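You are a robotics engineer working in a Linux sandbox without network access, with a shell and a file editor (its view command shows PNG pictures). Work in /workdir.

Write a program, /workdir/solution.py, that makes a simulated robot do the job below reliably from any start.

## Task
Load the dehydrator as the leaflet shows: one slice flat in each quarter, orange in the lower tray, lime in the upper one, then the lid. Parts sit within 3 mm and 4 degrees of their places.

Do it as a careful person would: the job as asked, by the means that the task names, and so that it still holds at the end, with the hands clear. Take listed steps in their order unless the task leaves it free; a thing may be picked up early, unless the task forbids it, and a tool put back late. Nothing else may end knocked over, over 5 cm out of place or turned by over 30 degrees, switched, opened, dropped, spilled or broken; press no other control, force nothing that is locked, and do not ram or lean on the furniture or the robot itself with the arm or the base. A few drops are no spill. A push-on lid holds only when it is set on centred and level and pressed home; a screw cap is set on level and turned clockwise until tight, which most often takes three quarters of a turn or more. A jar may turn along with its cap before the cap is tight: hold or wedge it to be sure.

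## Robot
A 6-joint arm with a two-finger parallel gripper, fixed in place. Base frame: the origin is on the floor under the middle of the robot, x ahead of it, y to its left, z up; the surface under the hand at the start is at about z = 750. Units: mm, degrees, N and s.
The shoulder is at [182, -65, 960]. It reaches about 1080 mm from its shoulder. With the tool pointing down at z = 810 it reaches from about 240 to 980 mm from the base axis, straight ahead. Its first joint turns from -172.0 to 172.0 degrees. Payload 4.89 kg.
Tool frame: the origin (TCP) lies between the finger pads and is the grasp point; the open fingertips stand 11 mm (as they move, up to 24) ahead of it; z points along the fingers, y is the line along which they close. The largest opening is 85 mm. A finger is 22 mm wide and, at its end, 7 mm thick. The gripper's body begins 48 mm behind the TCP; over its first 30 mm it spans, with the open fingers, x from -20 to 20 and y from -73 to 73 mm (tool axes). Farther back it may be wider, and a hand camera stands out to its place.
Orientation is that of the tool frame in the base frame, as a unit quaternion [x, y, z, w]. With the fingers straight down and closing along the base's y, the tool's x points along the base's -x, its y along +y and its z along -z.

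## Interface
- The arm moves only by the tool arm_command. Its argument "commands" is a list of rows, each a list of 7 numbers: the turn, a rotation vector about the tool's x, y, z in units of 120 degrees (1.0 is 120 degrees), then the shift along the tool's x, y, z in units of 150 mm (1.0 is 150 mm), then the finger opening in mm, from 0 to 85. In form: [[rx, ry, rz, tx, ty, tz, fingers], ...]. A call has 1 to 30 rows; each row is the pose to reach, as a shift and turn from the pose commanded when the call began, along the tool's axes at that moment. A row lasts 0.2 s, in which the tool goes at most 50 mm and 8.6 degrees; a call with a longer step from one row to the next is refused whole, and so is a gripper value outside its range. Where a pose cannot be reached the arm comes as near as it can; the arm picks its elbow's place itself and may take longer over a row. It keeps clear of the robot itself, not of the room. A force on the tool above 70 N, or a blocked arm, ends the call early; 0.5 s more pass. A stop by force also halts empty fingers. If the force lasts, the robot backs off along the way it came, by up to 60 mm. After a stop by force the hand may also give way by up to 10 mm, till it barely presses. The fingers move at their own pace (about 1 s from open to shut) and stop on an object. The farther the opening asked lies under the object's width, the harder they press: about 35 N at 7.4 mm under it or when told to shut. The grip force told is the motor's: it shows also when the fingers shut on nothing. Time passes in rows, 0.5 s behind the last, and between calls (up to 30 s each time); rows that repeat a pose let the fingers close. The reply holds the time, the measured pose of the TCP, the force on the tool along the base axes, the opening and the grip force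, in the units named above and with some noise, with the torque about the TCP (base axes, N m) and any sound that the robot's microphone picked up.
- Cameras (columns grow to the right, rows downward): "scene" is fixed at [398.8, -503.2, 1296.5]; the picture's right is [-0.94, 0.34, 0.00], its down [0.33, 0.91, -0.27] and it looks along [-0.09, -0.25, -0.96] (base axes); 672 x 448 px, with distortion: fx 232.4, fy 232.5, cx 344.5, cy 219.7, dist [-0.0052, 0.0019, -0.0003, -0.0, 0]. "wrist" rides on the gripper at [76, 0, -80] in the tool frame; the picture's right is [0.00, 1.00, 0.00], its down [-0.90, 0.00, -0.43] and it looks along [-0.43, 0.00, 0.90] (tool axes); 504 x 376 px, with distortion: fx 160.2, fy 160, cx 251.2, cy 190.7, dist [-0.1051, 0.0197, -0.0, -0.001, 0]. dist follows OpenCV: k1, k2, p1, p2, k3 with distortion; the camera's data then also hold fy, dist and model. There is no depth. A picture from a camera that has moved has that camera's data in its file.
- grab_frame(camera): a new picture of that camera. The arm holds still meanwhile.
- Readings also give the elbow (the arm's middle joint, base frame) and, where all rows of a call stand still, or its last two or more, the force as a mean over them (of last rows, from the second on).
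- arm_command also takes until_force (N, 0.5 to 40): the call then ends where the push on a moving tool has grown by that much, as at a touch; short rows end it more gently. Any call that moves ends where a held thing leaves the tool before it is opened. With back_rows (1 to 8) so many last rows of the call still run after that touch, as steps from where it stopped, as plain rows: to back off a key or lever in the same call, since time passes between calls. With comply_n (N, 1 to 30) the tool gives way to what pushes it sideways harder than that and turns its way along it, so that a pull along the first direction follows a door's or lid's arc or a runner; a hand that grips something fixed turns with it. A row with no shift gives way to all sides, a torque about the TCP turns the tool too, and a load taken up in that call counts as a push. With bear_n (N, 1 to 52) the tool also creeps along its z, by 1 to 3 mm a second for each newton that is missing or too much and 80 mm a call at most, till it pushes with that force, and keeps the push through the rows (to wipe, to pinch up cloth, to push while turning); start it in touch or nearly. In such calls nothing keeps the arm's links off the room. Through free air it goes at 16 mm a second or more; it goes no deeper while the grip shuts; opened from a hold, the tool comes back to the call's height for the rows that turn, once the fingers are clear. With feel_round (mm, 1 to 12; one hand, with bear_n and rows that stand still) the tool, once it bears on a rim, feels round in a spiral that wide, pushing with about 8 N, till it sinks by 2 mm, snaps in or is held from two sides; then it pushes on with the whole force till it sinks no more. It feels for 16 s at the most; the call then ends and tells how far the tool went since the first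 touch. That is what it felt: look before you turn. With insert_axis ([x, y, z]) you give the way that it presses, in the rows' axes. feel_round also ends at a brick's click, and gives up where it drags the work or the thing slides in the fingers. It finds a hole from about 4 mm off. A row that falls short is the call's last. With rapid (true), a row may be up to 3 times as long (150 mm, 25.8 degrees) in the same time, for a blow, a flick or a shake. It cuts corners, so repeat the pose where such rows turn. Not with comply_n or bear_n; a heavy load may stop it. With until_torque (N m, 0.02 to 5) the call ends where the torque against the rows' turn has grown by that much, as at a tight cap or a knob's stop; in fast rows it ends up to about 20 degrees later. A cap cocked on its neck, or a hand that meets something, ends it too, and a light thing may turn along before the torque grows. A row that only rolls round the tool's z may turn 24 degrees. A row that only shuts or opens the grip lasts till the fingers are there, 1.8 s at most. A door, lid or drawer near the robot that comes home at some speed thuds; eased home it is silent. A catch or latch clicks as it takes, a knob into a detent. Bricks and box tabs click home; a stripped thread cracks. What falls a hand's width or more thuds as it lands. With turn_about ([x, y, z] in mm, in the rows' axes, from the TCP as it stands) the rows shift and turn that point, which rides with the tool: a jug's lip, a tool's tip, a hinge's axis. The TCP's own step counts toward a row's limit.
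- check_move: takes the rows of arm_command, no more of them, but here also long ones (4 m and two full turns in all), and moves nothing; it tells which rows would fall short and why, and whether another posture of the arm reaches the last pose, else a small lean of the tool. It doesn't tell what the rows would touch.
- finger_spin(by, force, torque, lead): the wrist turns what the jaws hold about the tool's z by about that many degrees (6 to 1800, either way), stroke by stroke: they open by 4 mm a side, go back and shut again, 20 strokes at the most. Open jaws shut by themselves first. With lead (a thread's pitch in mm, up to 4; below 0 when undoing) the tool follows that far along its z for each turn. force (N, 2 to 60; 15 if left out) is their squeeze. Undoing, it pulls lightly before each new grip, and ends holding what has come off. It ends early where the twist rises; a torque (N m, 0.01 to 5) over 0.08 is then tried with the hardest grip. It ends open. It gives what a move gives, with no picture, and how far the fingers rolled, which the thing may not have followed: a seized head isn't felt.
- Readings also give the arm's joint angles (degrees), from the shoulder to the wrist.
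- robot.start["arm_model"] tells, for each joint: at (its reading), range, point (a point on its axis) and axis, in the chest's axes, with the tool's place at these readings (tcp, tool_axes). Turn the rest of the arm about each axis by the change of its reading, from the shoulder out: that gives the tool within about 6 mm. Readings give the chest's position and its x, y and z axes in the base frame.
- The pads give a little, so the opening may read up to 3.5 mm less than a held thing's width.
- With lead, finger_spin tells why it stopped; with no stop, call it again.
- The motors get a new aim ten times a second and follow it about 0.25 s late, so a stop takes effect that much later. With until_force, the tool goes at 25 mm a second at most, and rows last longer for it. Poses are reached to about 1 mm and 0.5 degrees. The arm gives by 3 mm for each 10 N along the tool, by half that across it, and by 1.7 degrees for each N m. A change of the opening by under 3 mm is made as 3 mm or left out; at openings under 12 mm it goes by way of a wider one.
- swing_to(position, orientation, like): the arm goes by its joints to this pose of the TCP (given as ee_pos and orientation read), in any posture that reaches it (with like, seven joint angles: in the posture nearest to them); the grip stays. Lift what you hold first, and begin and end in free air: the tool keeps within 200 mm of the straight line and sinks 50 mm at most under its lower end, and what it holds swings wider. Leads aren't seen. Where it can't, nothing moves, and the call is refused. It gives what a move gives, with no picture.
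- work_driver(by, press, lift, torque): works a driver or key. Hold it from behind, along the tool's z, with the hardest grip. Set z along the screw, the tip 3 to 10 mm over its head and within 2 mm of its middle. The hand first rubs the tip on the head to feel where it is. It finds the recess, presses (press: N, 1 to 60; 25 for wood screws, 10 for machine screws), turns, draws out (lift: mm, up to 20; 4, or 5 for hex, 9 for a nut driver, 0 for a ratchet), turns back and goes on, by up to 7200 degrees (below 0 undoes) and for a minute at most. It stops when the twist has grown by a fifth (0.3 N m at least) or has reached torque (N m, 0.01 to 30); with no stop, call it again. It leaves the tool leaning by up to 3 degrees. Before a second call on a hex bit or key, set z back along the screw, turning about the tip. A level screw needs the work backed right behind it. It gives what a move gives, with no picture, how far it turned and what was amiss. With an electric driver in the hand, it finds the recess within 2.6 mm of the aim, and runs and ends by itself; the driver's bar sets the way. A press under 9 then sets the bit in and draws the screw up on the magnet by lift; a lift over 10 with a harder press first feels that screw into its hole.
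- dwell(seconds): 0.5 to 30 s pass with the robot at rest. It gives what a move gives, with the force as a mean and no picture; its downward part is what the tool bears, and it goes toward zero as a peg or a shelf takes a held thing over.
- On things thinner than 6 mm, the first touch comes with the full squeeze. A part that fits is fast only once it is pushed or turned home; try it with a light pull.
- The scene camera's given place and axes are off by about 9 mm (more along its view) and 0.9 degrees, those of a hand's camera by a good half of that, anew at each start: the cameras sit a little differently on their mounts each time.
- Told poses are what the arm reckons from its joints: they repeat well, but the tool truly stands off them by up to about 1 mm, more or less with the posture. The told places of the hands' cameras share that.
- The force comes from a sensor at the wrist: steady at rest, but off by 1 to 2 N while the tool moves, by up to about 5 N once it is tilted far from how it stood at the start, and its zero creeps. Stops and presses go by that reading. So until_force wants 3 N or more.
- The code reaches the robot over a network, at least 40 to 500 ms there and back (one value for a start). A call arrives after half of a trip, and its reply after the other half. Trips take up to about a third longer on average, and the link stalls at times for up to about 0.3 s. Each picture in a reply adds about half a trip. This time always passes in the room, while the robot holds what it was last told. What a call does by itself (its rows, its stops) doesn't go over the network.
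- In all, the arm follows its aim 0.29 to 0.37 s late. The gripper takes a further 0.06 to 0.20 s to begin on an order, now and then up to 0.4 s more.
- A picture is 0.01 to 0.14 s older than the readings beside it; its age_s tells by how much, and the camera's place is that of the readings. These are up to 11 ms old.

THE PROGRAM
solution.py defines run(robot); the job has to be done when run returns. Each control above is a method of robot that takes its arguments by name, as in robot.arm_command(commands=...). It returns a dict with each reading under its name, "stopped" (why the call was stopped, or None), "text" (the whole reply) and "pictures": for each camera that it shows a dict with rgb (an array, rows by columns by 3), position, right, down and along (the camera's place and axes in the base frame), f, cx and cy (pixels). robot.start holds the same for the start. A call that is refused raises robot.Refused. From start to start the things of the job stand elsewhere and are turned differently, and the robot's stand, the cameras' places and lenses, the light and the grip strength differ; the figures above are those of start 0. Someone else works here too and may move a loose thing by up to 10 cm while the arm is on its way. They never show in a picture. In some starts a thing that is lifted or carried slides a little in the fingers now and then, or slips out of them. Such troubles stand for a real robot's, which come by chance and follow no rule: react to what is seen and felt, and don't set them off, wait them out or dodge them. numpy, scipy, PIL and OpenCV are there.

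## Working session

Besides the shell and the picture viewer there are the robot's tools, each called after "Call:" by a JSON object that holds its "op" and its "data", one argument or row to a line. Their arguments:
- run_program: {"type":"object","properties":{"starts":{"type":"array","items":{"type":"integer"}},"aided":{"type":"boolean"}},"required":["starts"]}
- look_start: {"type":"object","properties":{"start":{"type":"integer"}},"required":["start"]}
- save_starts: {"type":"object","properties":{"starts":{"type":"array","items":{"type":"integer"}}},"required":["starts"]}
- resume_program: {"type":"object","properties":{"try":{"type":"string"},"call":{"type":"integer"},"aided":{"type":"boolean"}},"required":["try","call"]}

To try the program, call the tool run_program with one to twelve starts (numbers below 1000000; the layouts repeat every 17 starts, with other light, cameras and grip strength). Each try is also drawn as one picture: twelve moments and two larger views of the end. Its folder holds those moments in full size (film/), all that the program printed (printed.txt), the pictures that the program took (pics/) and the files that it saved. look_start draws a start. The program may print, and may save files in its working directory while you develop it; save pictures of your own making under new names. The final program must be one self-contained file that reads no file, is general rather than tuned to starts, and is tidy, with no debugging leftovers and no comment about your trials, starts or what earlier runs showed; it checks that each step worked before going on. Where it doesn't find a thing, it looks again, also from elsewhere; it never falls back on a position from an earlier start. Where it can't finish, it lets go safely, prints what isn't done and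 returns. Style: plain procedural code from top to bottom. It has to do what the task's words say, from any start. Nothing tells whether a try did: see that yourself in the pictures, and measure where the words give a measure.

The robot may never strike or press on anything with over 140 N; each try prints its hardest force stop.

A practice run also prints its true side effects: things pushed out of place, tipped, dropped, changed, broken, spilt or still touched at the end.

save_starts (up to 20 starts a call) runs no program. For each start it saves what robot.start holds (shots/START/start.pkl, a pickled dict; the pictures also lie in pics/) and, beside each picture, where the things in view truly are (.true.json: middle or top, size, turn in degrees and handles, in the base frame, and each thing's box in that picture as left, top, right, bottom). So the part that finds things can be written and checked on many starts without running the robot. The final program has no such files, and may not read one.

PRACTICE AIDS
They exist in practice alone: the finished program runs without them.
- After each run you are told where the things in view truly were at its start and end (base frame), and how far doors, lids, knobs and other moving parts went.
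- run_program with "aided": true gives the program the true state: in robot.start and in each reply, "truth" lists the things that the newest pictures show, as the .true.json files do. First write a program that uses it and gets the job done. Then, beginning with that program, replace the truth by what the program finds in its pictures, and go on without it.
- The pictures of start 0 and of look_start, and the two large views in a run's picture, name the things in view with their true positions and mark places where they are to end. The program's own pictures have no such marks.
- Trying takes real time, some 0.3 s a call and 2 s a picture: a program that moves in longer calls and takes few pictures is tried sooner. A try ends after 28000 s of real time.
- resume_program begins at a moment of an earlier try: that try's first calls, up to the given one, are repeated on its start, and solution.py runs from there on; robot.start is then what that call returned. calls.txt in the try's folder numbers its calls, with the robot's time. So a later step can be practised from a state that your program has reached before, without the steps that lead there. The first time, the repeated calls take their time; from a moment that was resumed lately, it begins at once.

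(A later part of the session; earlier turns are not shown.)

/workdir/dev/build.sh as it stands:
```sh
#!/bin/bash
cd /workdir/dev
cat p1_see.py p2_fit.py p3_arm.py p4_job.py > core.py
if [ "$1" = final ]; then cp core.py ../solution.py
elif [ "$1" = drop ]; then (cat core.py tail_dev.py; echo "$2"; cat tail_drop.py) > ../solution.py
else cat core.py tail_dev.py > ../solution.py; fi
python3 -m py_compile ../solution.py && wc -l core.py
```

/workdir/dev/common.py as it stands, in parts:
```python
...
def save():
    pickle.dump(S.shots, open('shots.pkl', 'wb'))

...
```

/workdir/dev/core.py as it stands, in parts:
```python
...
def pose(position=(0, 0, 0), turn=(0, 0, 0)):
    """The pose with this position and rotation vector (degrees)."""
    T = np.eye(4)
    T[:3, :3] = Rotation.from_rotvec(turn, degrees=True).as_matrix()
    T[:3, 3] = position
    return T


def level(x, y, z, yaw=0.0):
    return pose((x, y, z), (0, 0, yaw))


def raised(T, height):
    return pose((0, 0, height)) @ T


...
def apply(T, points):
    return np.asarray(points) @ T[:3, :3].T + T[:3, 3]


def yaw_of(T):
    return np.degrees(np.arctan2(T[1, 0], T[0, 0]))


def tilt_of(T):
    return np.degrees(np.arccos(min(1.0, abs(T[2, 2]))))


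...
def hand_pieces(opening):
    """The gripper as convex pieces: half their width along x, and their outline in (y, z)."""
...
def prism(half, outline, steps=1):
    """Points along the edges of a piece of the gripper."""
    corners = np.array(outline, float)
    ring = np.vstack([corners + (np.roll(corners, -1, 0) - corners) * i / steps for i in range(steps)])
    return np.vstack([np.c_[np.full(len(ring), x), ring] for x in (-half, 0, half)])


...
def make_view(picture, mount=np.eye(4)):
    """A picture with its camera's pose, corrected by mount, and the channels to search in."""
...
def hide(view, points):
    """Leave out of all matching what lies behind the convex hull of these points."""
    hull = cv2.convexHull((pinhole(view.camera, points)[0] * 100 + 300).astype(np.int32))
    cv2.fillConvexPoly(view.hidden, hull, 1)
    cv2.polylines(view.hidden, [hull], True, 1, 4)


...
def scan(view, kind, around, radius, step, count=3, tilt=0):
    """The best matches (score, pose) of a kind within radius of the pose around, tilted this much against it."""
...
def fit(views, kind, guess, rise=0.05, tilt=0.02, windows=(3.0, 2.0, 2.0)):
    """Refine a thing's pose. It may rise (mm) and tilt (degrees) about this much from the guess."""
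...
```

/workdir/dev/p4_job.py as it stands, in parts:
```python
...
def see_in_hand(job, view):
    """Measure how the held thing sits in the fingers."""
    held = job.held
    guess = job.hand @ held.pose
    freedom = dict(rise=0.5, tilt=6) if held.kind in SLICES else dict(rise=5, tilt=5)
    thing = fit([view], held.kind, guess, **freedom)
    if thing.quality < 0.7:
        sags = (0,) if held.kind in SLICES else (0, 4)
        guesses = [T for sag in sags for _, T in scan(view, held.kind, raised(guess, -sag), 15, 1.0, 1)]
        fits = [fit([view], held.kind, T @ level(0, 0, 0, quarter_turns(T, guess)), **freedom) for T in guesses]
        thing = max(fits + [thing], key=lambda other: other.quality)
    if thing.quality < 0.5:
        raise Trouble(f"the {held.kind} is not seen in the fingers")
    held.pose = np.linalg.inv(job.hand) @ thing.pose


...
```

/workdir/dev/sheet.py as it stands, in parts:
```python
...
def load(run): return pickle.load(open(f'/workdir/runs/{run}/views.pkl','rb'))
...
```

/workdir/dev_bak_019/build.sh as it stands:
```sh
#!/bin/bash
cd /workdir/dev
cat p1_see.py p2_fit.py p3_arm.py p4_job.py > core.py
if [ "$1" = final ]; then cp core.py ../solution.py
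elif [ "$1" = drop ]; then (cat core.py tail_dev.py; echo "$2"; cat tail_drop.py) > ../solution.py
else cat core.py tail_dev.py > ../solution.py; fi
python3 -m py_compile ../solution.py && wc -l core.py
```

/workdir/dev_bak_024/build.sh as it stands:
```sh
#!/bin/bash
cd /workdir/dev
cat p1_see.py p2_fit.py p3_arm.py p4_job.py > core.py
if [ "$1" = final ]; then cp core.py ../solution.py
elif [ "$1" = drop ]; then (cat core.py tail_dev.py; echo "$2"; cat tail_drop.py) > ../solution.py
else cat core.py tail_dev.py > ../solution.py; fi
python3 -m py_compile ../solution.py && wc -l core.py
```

Call:
{"op": "run_program", "data": {
  "starts": [64,65,66,67,68,69,70,71,72],
  "aided": false
}}

```text
start 64: the program ran to its end; ended at 397 s after 272 calls; force stops 0; side effects: none; picture: runs/027_start64/film.png
truly, at the start (base frame, mm): dehydrator base middle [372.0, -683.0, 781.0], turned -176.0 degrees; drying tray middle [590.0, -673.0, 765.0], turned -180.0 degrees; orange slice middle [656.0, -483.0, 767.0], turned -164.0 degrees; orange slice middle [593.0, -501.0, 767.0], turned -124.0 degrees; orange slice middle [531.0, -519.0, 767.0], turned -84.0 degrees; orange slice middle [468.0, -537.0, 767.0], turned -44.0 degrees; drying tray middle [180.0, -637.0, 765.0], turned 177.0 degrees; lime slice middle [274.0, -506.0, 767.0], turned 172.0 degrees; lime slice middle [210.0, -497.0, 767.0], turned -148.0 degrees; lime slice middle [145.0, -488.0, 767.0], turned -108.0 degrees; lime slice middle [81.0, -479.0, 767.0], turned -68.0 degrees; dehydrator lid middle [-64.0, -763.0, 765.0], turned -38.0 degrees; draining rack middle [178.0, -493.0, 757.0], turned 172.0 degrees; draining rack middle [562.0, -510.0, 757.0], turned -164.0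 degrees
truly, at the end (base frame, mm): dehydrator base middle [372.0, -683.0, 781.0], turned -176.0 degrees; drying tray middle [372.0, -685.0, 822.0], turned -176.0 degrees; drying tray middle [372.0, -685.0, 847.0], turned -176.0 degrees; dehydrator lid middle [372.0, -685.0, 872.0], turned 4.0 degrees; leaflet middle [370.0, -891.0, 883.0], turned 180.0 degrees; draining rack middle [178.0, -493.0, 757.0], turned 172.0 degrees; draining rack middle [562.0, -510.0, 757.0], turned -164.0 degrees
The dehydrator is loaded.

start 65: the program ran to its end; ended at 467 s after 284 calls; force stops 0; side effects: none; picture: runs/027_start65/film.png
truly, at the start (base frame, mm): dehydrator base middle [432.0, -723.0, 781.0], turned -6.0 degrees; drying tray middle [712.0, -685.0, 765.0], turned -94.0 degrees; orange slice middle [659.0, -526.0, 767.0], turned -172.0 degrees; orange slice middle [595.0, -534.0, 767.0], turned -132.0 degrees; orange slice middle [531.0, -543.0, 767.0], turned -92.0 degrees; orange slice middle [466.0, -552.0, 767.0], turned -52.0 degrees; drying tray middle [229.0, -737.0, 765.0], turned -173.0 degrees; lime slice middle [374.0, -571.0, 767.0], turned 179.0 degrees; lime slice middle [309.0, -570.0, 767.0], turned -141.0 degrees; lime slice middle [244.0, -569.0, 767.0], turned -101.0 degrees; lime slice middle [179.0, -567.0, 767.0], turned -61.0 degrees; dehydrator lid middle [0.0, -633.0, 765.0], turned -54.0 degrees; draining rack middle [277.0, -569.0, 757.0], turned 179.0 degrees
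truly, at the end (base frame, mm): dehydrator base middle [432.0, -723.0, 781.0], turned -6.0 degrees; dehydrator lid middle [432.0, -722.0, 872.0], turned -96.0 degrees; leaflet middle [420.0, -941.0, 883.0], turned 180.0 degrees; draining rack middle [277.0, -569.0, 757.0], turned 179.0 degrees; draining rack middle [563.0, -539.0, 757.0], turned -172.0 degrees
At the orange slices: the orange is no longer where it was.
The dehydrator is loaded.

start 66: the program ran to its end; ended at 498 s after 270 calls; force stops 0; side effects: none; picture: runs/027_start66/film.png
truly, at the start (base frame, mm): dehydrator base middle [332.0, -636.0, 781.0], turned -175.0 degrees; drying tray middle [642.0, -692.0, 765.0], turned -85.0 degrees; orange slice middle [577.0, -467.0, 767.0], turned -176.0 degrees; orange slice middle [512.0, -471.0, 767.0], turned -136.0 degrees; orange slice middle [448.0, -475.0, 767.0], turned -96.0 degrees; orange slice middle [383.0, -479.0, 767.0], turned -56.0 degrees; drying tray middle [102.0, -592.0, 765.0], turned -3.0 degrees; lime slice middle [279.0, -424.0, 767.0], turned -177.0 degrees; lime slice middle [214.0, -428.0, 767.0], turned -137.0 degrees; lime slice middle [149.0, -432.0, 767.0], turned -97.0 degrees; lime slice middle [84.0, -436.0, 767.0], turned -57.0 degrees; dehydrator lid middle [-100.0, -570.0, 765.0], turned 162.0 degrees; draining rack middle [182.0, -430.0, 757.0], turned -177.0 degrees
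truly, at the end (base frame, mm): dehydrator base middle [332.0, -636.0, 781.0], turned -175.0 degrees; drying tray middle [331.0, -637.0, 822.0], turned -85.0 degrees; drying tray middle [332.0, -638.0, 847.0], turned 5.0 degrees; dehydrator lid middle [333.0, -638.0, 872.0], turned -175.0 degrees; leaflet middle [320.0, -841.0, 883.0], turned 180.0 degrees; draining rack middle [481.0, -472.0, 757.0], turned -177.0 degrees; draining rack middle [182.0, -430.0, 757.0], turned -177.0 degrees
The dehydrator is loaded.

start 67: the program ran to its end; ended at 423 s after 287 calls; force stops 0; side effects: none; picture: runs/027_start67/film.png
truly, at the start (base frame, mm): dehydrator base middle [479.0, -762.0, 781.0], turned -175.0 degrees; drying tray middle [718.0, -740.0, 765.0], turned -2.0 degrees; orange slice middle [712.0, -578.0, 767.0], turned 178.0 degrees; orange slice middle [647.0, -576.0, 767.0], turned -142.0 degrees; orange slice middle [582.0, -574.0, 767.0], turned -102.0 degrees; orange slice middle [517.0, -572.0, 767.0], turned -62.0 degrees; drying tray middle [283.0, -771.0, 765.0], turned -172.0 degrees; lime slice middle [378.0, -586.0, 767.0], turned -174.0 degrees; lime slice middle [313.0, -592.0, 767.0], turned -134.0 degrees; lime slice middle [248.0, -599.0, 767.0], turned -94.0 degrees; lime slice middle [184.0, -605.0, 767.0], turned -54.0 degrees; dehydrator lid middle [42.0, -842.0, 765.0], turned -64.0 degrees; draining rack middle [615.0, -575.0, 757.0], turned 178.0 degrees; draining rack middle [281.0, -596.0, 757.0], turned -174.0 degrees
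truly, at the end (base frame, mm): dehydrator base middle [479.0, -762.0, 781.0], turned -175.0 degrees; drying tray middle [479.0, -764.0, 822.0], turned 5.0 degrees; drying tray middle [480.0, -764.0, 847.0], turned -175.0 degrees; dehydrator lid middle [480.0, -764.0, 872.0], turned -85.0 degrees; draining rack middle [281.0, -596.0, 757.0], turned -174.0 degrees; leaflet middle [481.0, -991.0, 883.0], turned -179.0 degrees; draining rack middle [615.0, -575.0, 757.0], turned 178.0 degrees
At the upper tray: the tray is not seen in the fingers.
While setting it back, the tray slipped out of the fingers.
The dehydrator is loaded.

start 68: the program ran to its end; ended at 489 s after 284 calls; force stops 0; side effects: none; picture: runs/027_start68/film.png
truly, at the start (base frame, mm): dehydrator base middle [416.0, -730.0, 781.0], turned -174.0 degrees; drying tray middle [629.0, -726.0, 765.0], turned 177.0 degrees; orange slice middle [707.0, -533.0, 767.0], turned -172.0 degrees; orange slice middle [643.0, -543.0, 767.0], turned -132.0 degrees; orange slice middle [578.0, -552.0, 767.0], turned -92.0 degrees; orange slice middle [514.0, -562.0, 767.0], turned -52.0 degrees; drying tray middle [221.0, -712.0, 765.0], turned -179.0 degrees; lime slice middle [418.0, -543.0, 767.0], turned -173.0 degrees; lime slice middle [353.0, -551.0, 767.0], turned -133.0 degrees; lime slice middle [289.0, -559.0, 767.0], turned -93.0 degrees; lime slice middle [224.0, -566.0, 767.0], turned -53.0 degrees; dehydrator lid middle [12.0, -720.0, 765.0], turned -145.0 degrees
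truly, at the end (base frame, mm): dehydrator base middle [416.0, -730.0, 781.0], turned -174.0 degrees; dehydrator lid middle [416.0, -732.0, 872.0], turned -175.0 degrees; draining rack middle [321.0, -555.0, 757.0], turned -173.0 degrees; leaflet middle [386.0, -940.0, 883.0], turned 179.0 degrees; draining rack middle [611.0, -548.0, 757.0], turned -172.0 degrees
At the lid: the lid is no longer where it was.
The dehydrator is loaded.

start 69: the program ran to its end; ended at 380 s after 270 calls; force stops 0; side effects: none; picture: runs/027_start69/film.png
truly, at the start (base frame, mm): dehydrator base middle [415.0, -719.0, 781.0], turned 174.0 degrees; drying tray middle [640.0, -704.0, 765.0], turned -171.0 degrees; orange slice middle [686.0, -535.0, 767.0], turned 176.0 degrees; orange slice middle [622.0, -531.0, 767.0], turned -144.0 degrees; orange slice middle [557.0, -527.0, 767.0], turned -104.0 degrees; orange slice middle [492.0, -523.0, 767.0], turned -64.0 degrees; drying tray middle [209.0, -694.0, 765.0], turned -180.0 degrees; lime slice middle [382.0, -568.0, 767.0], turned 177.0 degrees; lime slice middle [317.0, -565.0, 767.0], turned -143.0 degrees; lime slice middle [252.0, -562.0, 767.0], turned -103.0 degrees; lime slice middle [187.0, -558.0, 767.0], turned -63.0 degrees; dehydrator lid middle [4.0, -657.0, 765.0], turned 111.0 degrees; draining rack middle [285.0, -563.0, 757.0], turned 177.0 degrees
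truly, at the end (base frame, mm): dehydrator base middle [415.0, -719.0, 781.0], turned 174.0 degrees; drying tray middle [414.0, -721.0, 822.0], turned 173.0 degrees; drying tray middle [414.0, -721.0, 847.0], turned 173.0 degrees; dehydrator lid middle [414.0, -720.0, 872.0], turned 83.0 degrees; draining rack middle [285.0, -564.0, 757.0], turned 177.0 degrees; leaflet middle [370.0, -934.0, 883.0], turned 178.0 degrees; draining rack middle [589.0, -529.0, 757.0], turned 176.0 degrees
The dehydrator is loaded.

start 70: the program ran to its end; ended at 479 s after 282 calls; force stops 0; side effects: none; picture: runs/027_start70/film.png
truly, at the start (base frame, mm): dehydrator base middle [424.0, -723.0, 781.0], turned 2.0 degrees; drying tray middle [658.0, -698.0, 765.0], turned -174.0 degrees; orange slice middle [651.0, -542.0, 767.0], turned 175.0 degrees; orange slice middle [587.0, -536.0, 767.0], turned -145.0 degrees; orange slice middle [522.0, -530.0, 767.0], turned -105.0 degrees; orange slice middle [457.0, -524.0, 767.0], turned -65.0 degrees; drying tray middle [212.0, -721.0, 765.0], turned 173.0 degrees; lime slice middle [328.0, -582.0, 767.0], turned 176.0 degrees; lime slice middle [263.0, -577.0, 767.0], turned -144.0 degrees; lime slice middle [198.0, -572.0, 767.0], turned -104.0 degrees; lime slice middle [134.0, -567.0, 767.0], turned -64.0 degrees; dehydrator lid middle [-36.0, -612.0, 765.0], turned -71.0 degrees; tea towel middle [-511.0, -561.0, 911.0], its own corners [[-745.0, -896.0, 911.0], [-282.0, -892.0, 912.0], [-274.0, -230.0, 911.0], [-737.0, -235.0, 911.0]], 100% lying open
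truly, at the end (base frame, mm): dehydrator lid middle [424.0, -722.0, 872.0], turned -88.0 degrees; leaflet middle [449.0, -941.0, 883.0], turned -177.0 degrees; draining rack middle [554.0, -533.0, 757.0], turned 175.0 degrees; draining rack middle [231.0, -575.0, 757.0], turned 176.0 degrees
The dehydrator is loaded.

start 71: the program ran to its end; ended at 438 s after 312 calls; force stops 0; side effects: none; picture: runs/027_start71/film.png
truly, at the start (base frame, mm): dehydrator base middle [435.0, -732.0, 781.0], turned 176.0 degrees; drying tray middle [678.0, -705.0, 765.0], turned 98.0 degrees; orange slice middle [651.0, -546.0, 767.0], turned 179.0 degrees; orange slice middle [586.0, -545.0, 767.0], turned -141.0 degrees; orange slice middle [521.0, -544.0, 767.0], turned -101.0 degrees; orange slice middle [456.0, -543.0, 767.0], turned -61.0 degrees; drying tray middle [219.0, -720.0, 765.0], turned 172.0 degrees; lime slice middle [354.0, -566.0, 767.0], turned -178.0 degrees; lime slice middle [289.0, -569.0, 767.0], turned -138.0 degrees; lime slice middle [224.0, -571.0, 767.0], turned -98.0 degrees; lime slice middle [159.0, -573.0, 767.0], turned -58.0 degrees; dehydrator lid middle [-2.0, -708.0, 765.0], turned -36.0 degrees; draining rack middle [257.0, -570.0, 757.0], turned -178.0 degrees; draining rack middle [553.0, -544.0, 757.0], turned 179.0 degrees
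truly, at the end (base frame, mm): dehydrator base middle [493.0, -746.0, 781.0], turned 173.0 degrees; dehydrator lid middle [492.0, -748.0, 872.0], turned -7.0 degrees; leaflet middle [417.0, -945.0, 883.0], turned 180.0 degrees; draining rack middle [553.0, -544.0, 757.0], turned 179.0 degrees; draining rack middle [257.0, -570.0, 757.0], turned -178.0 degrees
At finding the base: the base was not seen from all sides.
The dehydrator is loaded.

start 72: the program ran to its end; ended at 417 s after 277 calls; force stops 0; side effects: none; picture: runs/027_start72/film.png
truly, at the start (base frame, mm): dehydrator base middle [407.0, -724.0, 781.0], turned -179.0 degrees; drying tray middle [609.0, -744.0, 765.0], turned 178.0 degrees; orange slice middle [718.0, -572.0, 767.0], turned -180.0 degrees; orange slice middle [653.0, -572.0, 767.0], turned -140.0 degrees; orange slice middle [588.0, -572.0, 767.0], turned -100.0 degrees; orange slice middle [523.0, -572.0, 767.0], turned -60.0 degrees; drying tray middle [186.0, -724.0, 765.0], turned -175.0 degrees; lime slice middle [418.0, -585.0, 767.0], turned 169.0 degrees; lime slice middle [355.0, -572.0, 767.0], turned -151.0 degrees; lime slice middle [291.0, -560.0, 767.0], turned -111.0 degrees; lime slice middle [227.0, -547.0, 767.0], turned -71.0 degrees; dehydrator lid middle [-13.0, -744.0, 765.0], turned 93.0 degrees; draining rack middle [323.0, -566.0, 757.0], turned 169.0 degrees
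truly, at the end (base frame, mm): dehydrator base middle [407.0, -724.0, 781.0], turned -179.0 degrees; drying tray middle [407.0, -726.0, 822.0], turned -179.0 degrees; drying tray middle [407.0, -725.0, 847.0], turned -179.0 degrees; dehydrator lid middle [407.0, -725.0, 872.0], turned 91.0 degrees; draining rack middle [323.0, -566.0, 757.0], turned 169.0 degrees; leaflet middle [441.0, -941.0, 883.0], turned -179.0 degrees; draining rack middle [620.0, -572.0, 757.0], turned -180.0 degrees
The dehydrator is loaded.
```

```bash
cd /workdir/dev; python3 verify.py 027_start64:372:-684 027_start65:432:-722 027_start66:332:-637 027_start67:479:-763 027_start68:416:-731 027_start69:415:-720 027_start70:424:-722 027_start71:493:-747 027_start72:407:-725
```

```text
027_start64 | orange 171 off 1.1 0.5 0.7 0.9 | lime 291 off 0.5 1.1 0.6 1.4
027_start65 | orange 186 off 0.3 0.9 0.7 0.8 | lime 305 off 1.0 0.6 1.2 0.2
027_start66 | orange 172 off 0.5 0.5 0.7 1.3 | lime 292 off 0.2 0.6 0.5 0.4
027_start67 | orange 183 off 0.8 0.6 0.8 0.7 | lime 309 off 0.3 0.9 1.0 0.5
027_start68 | orange 173 off 0.3 1.0 0.3 0.7 | lime 304 off 0.4 0.2 0.6 1.2
027_start69 | orange 163 off 0.3 0.7 0.3 0.9 | lime 289 off 1.5 0.4 0.5 0.7
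027_start70 | orange 177 off 0.7 0.5 0.7 0.5 | lime 302 off 1.0 1.2 0.6 0.6
027_start71 | orange 189 off 0.1 1.1 0.4 1.3 | lime 334 off 0.8 0.5 0.6 0.1
027_start72 | orange 178 off 0.8 0.0 0.7 0.9 | lime 297 off 0.2 0.6 0.8 1.5
```

View /workdir/runs/027_start67/film.png

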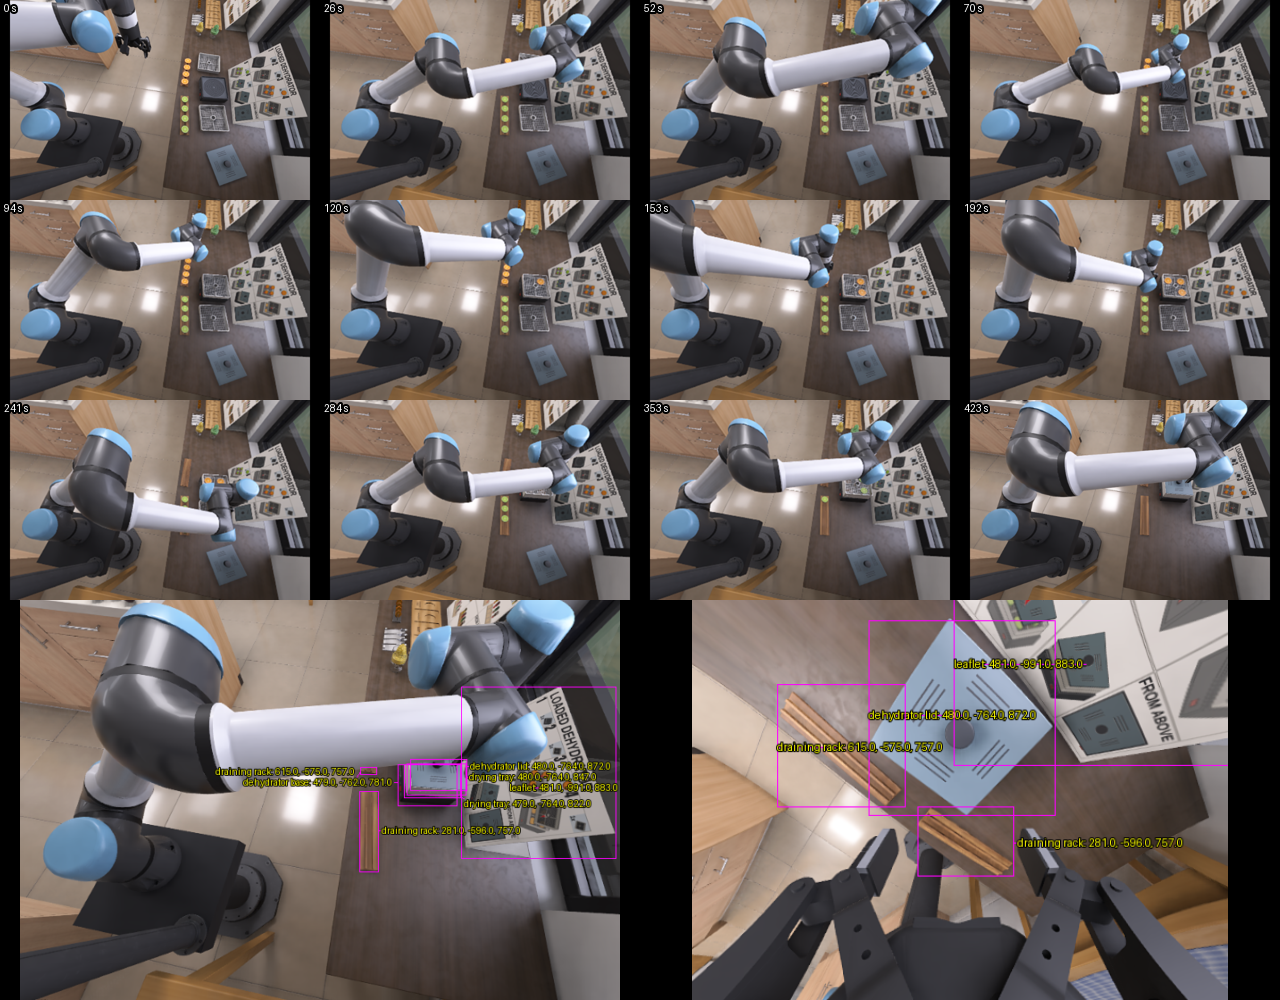

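```bash
cd /workdir/runs/027_start67; sed -n 132,160p calls.txt | tr '\n' ';'; ls pics | grep wrist.png | tr '\n' ' ' | cut -c1-1500
```

```text
132 209.1 s arm_command;133 210.4 s arm_command;134 210.5 s grab_frame;135 211.8 s arm_command;136 211.9 s grab_frame;137 213.8 s arm_command;138 214.0 s grab_frame;139 216.2 s arm_command;140 217.3 s arm_command;141 217.5 s grab_frame;142 220.0 s arm_command;143 221.0 s arm_command;144 222.9 s arm_command;145 224.5 s arm_command;146 226.1 s arm_command;147 228.5 s arm_command;148 228.6 s grab_frame;149 231.2 s arm_command;150 233.2 s arm_command;151 234.1 s arm_command;152 235.8 s arm_command;153 235.9 s grab_frame;154 237.8 s arm_command;155 237.9 s grab_frame;156 239.4 s arm_command;157 240.6 s arm_command;158 240.7 s grab_frame;159 243.2 s arm_command;160 244.2 s arm_command;000_wrist.png 003_wrist.png 006_wrist.png 009_wrist.png 011_wrist.png 014_wrist.png 016_wrist.png 018_wrist.png 028_wrist.png 032_wrist.png 035_wrist.png 037_wrist.png 041_wrist.png 050_wrist.png 057_wrist.png 059_wrist.png 062_wrist.png 064_wrist.png 068_wrist.png 077_wrist.png 082_wrist.png 086_wrist.png 089_wrist.png 091_wrist.png 094_wrist.png 103_wrist.png 107_wrist.png 112_wrist.png 114_wrist.png 117_wrist.png 120_wrist.png 128_wrist.png 133_wrist.png 137_wrist.png 140_wrist.png 142_wrist.png 145_wrist.png 153_wrist.png 158_wrist.png 162_wrist.png 164_wrist.png 166_wrist.png 170_wrist.png 178_wrist.png 183_wrist.png 185_wrist.png 189_wrist.png 196_wrist.png 203_wrist.png 205_wrist.png 207_wrist.png 209_wrist.png 213_wrist.png 220_wrist.png 225_wrist.png 231_wrist.png 236_wrist.png 238_wrist.png 240_wrist.png 243_wrist.png 251_wrist.png 255_wrist.png 259_wrist.png 262_wrist.png 264_wrist.png 267_wrist.png 274_wrist.png 279_wrist.png 283_wrist.png 285_wrist.png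 287_wrist.png 290_wrist.png 298_wrist.png 302_wrist.png 306_wrist.png 309_wrist.png 311_wrist.png 314_wrist.png 321_wrist.png 328_wrist.png 
```

View /tmp/verify.png

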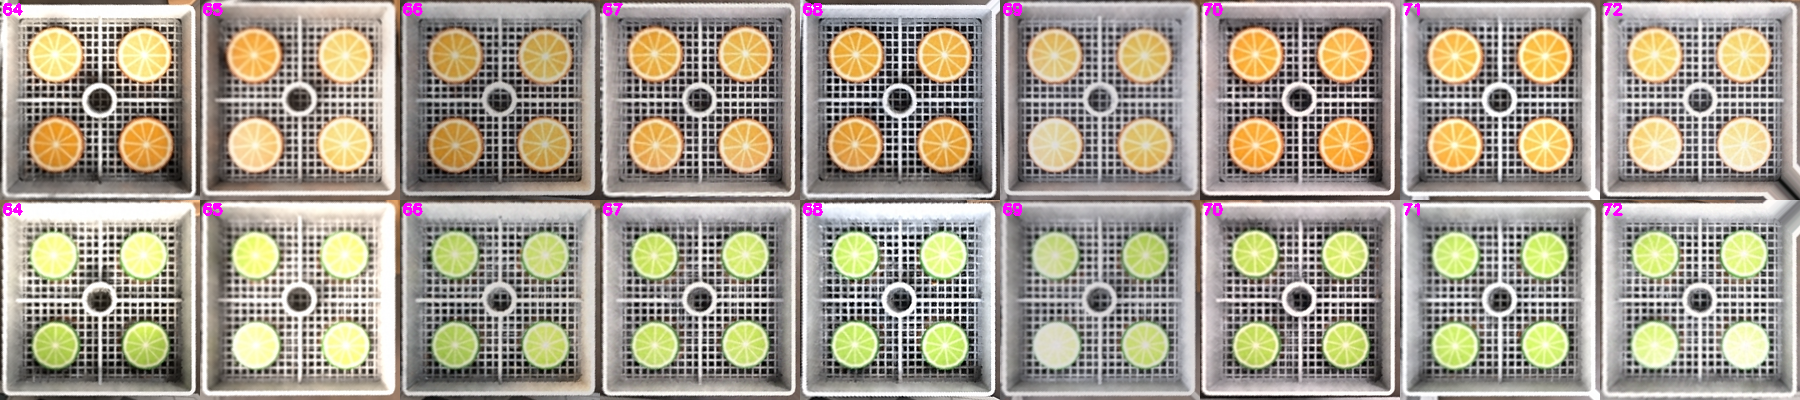

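```bash
cd /workdir/runs/027_start67; python3 -c "
from PIL import Image
n=[189,196,203,205,207,213]
W=Image.new('RGB',(504*3,376*2))
for i,k in enumerate(n): W.paste(Image.open(f'pics/{k:03d}_wrist.png'),(504*(i%3),376*(i//3)))
W.save('/tmp/s67.png')"
```

```text
(no output)
```

View /tmp/s67.png

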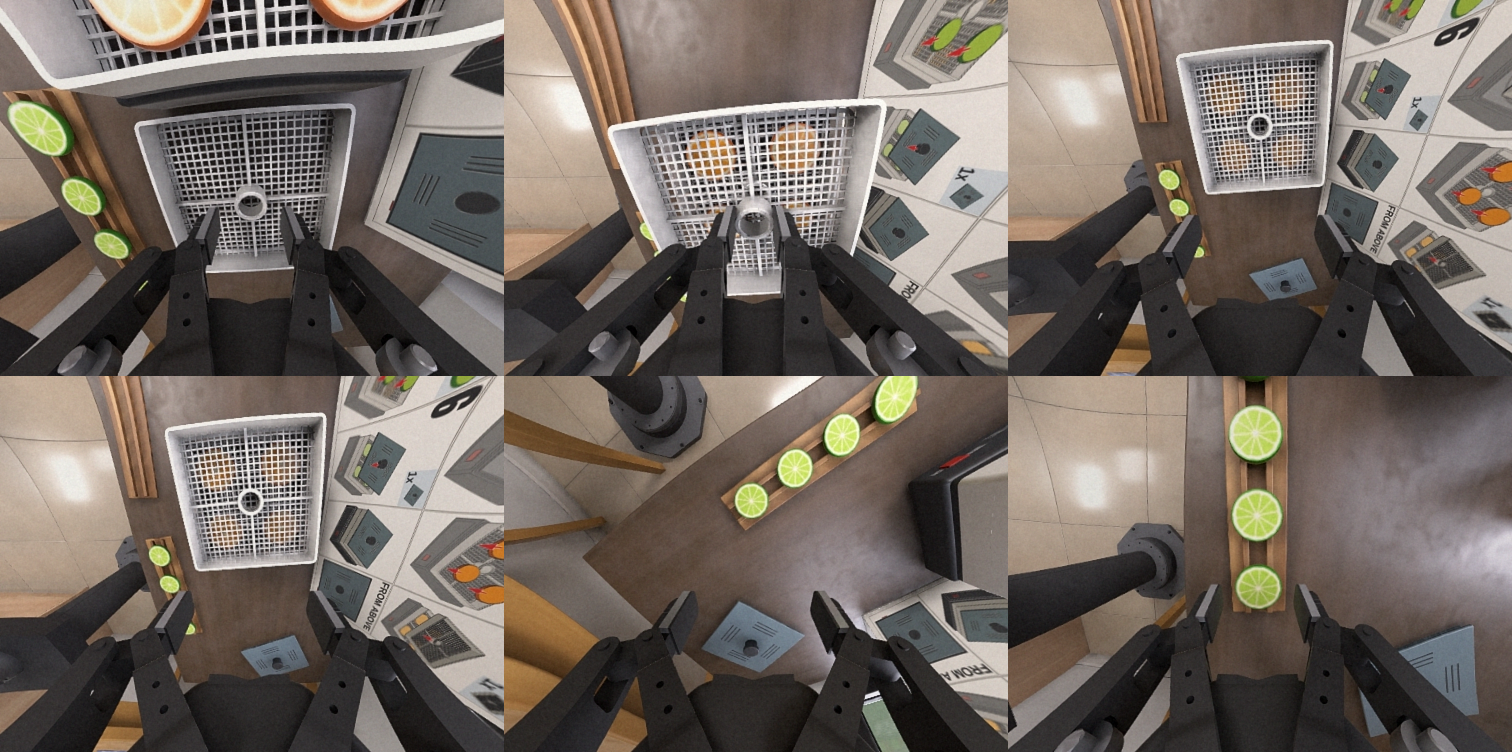

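```bash
cd /workdir/runs/027_start67; python3 -c "
from PIL import Image
n=[162,166,170,178,183,185]
W=Image.new('RGB',(504*3,376*2))
for i,k in enumerate(n): W.paste(Image.open(f'pics/{k:03d}_wrist.png'),(504*(i%3),376*(i//3)))
W.save('/tmp/s67.png')"; cat printed.txt
```

```text
At the upper tray: the tray is not seen in the fingers.
While setting it back, the tray slipped out of the fingers.
The dehydrator is loaded.
```

View /tmp/s67.png

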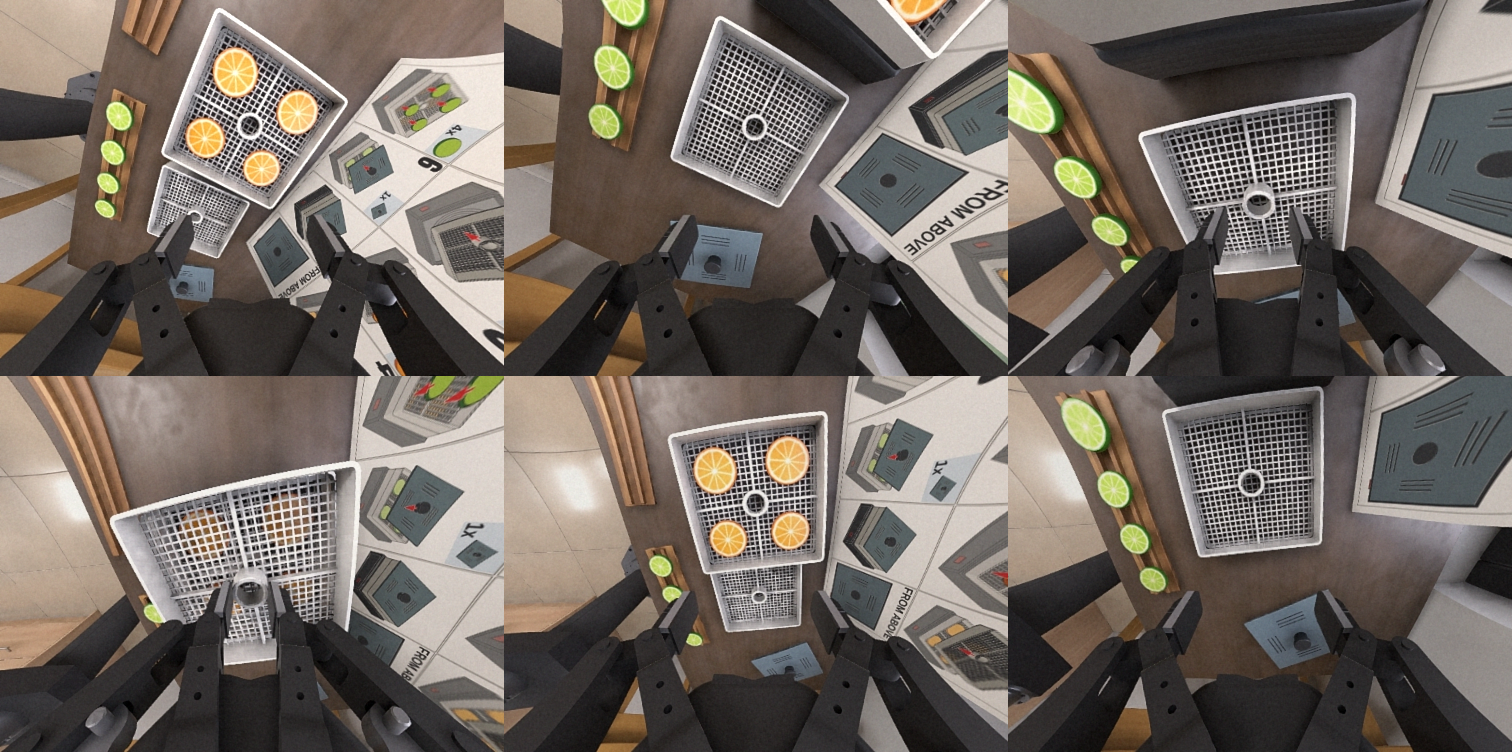

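```bash
cd /workdir/dev; cat > t_67.py <<'E'
from core import *
import json
from PIL import Image
def pic(f):
    d=json.load(open(f[:-4]+'.json')); d['rgb']=np.array(Image.open(f).convert('RGB')); return d
C=np.eye(4); C[:3]=np.array([[0,1,0],[-0.9,0,-0.43],[-0.43,0,0.9],[76,0,-80]]).T
u,_,v=np.linalg.svd(C[:3,:3]); C[:3,:3]=u@v
for n in (196,178):
    view=make_view(pic(f'/workdir/runs/027_start67/pics/{n}_wrist.png'))
    hand=view.told@np.linalg.inv(C)
    for half,outline in hand_pieces(29): hide(view,apply(hand,prism(half,outline)))
    g=level(*hand[:2,3],hand[2,3]-38)
    fits=[fit([view],'tray',T,rise=8,tilt=8) for t in (0,6,12,18) for dz in (0,-5,-10) for _,T in scan(view,'tray',raised(g,dz),20,1.5,1,t)]
    b=max(fits,key=lambda t:t.quality); L=np.linalg.inv(hand)@b.pose
    print(n,'hand',hand[:3,3].round(1),round(tilt_of(hand),1),'tray',b.pose[:3,3].round(1),'yaw',round(yaw_of(b.pose),1),'tilt',round(tilt_of(b.pose),1),'q',round(b.quality,2),'in hand',L[:3,3].round(1),'normal',L[:3,2].round(2))
E
python3 t_67.py
```

```text
196 hand [ 484.2 -762.3  894.3] 0.3 tray [ 485.6 -761.2  853.3] yaw 5.3 tilt 0.2 q 0.9 in hand [ 1.3 -1.  41. ] normal [ 0.  0. -1.]
178 hand [ 483.8 -762.7  893.1] 0.0 tray [ 485.4 -761.8  843.2] yaw 6.5 tilt 0.1 q 0.91 in hand [ 1.7 -0.8 49.9] normal [-0. -0. -1.]
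```

```bash
cd /workdir/dev; sed -i 's/sags = (0,) if held.kind in SLICES else (0, 4)/sags = (0,) if held.kind in SLICES else (0, 4, 8, 12, 16)/' p4_job.py; grep -n "sags =" p4_job.py; ./build.sh final; cat >> t_67.py <<'E'
    if n==196: P=L
    else:
        for d in (-3,0,3,6):
            job=SimpleNamespace(hand=hand,held=SimpleNamespace(kind='tray',pose=pose((0,0,-d))@P))
            see_in_hand(job,view); print('expected',(P[2,3]-d).round(1),'seen',job.held.pose[:3,3].round(1))
E
python3 t_67.py; md5sum ../solution.py
```

```text
371:        sags = (0,) if held.kind in SLICES else (0, 4, 8, 12, 16)
1243 core.py
196 hand [ 484.2 -762.3  894.3] 0.3 tray [ 485.6 -761.2  853.3] yaw 5.3 tilt 0.2 q 0.9 in hand [ 1.3 -1.  41. ] normal [ 0.  0. -1.]
178 hand [ 483.8 -762.7  893.1] 0.0 tray [ 485.4 -761.8  843.2] yaw 6.5 tilt 0.1 q 0.91 in hand [ 1.7 -0.8 49.9] normal [-0. -0. -1.]
expected 44.0 seen [ 1.7 -0.8 49.9]
expected 41.0 seen [ 1.7 -0.8 49.9]
expected 38.0 seen [ 1.7 -0.8 49.9]
expected 35.0 seen [ 1.7 -0.8 49.9]
ed30861a3f31a0bd908ba473a3437c04  ../solution.py
```

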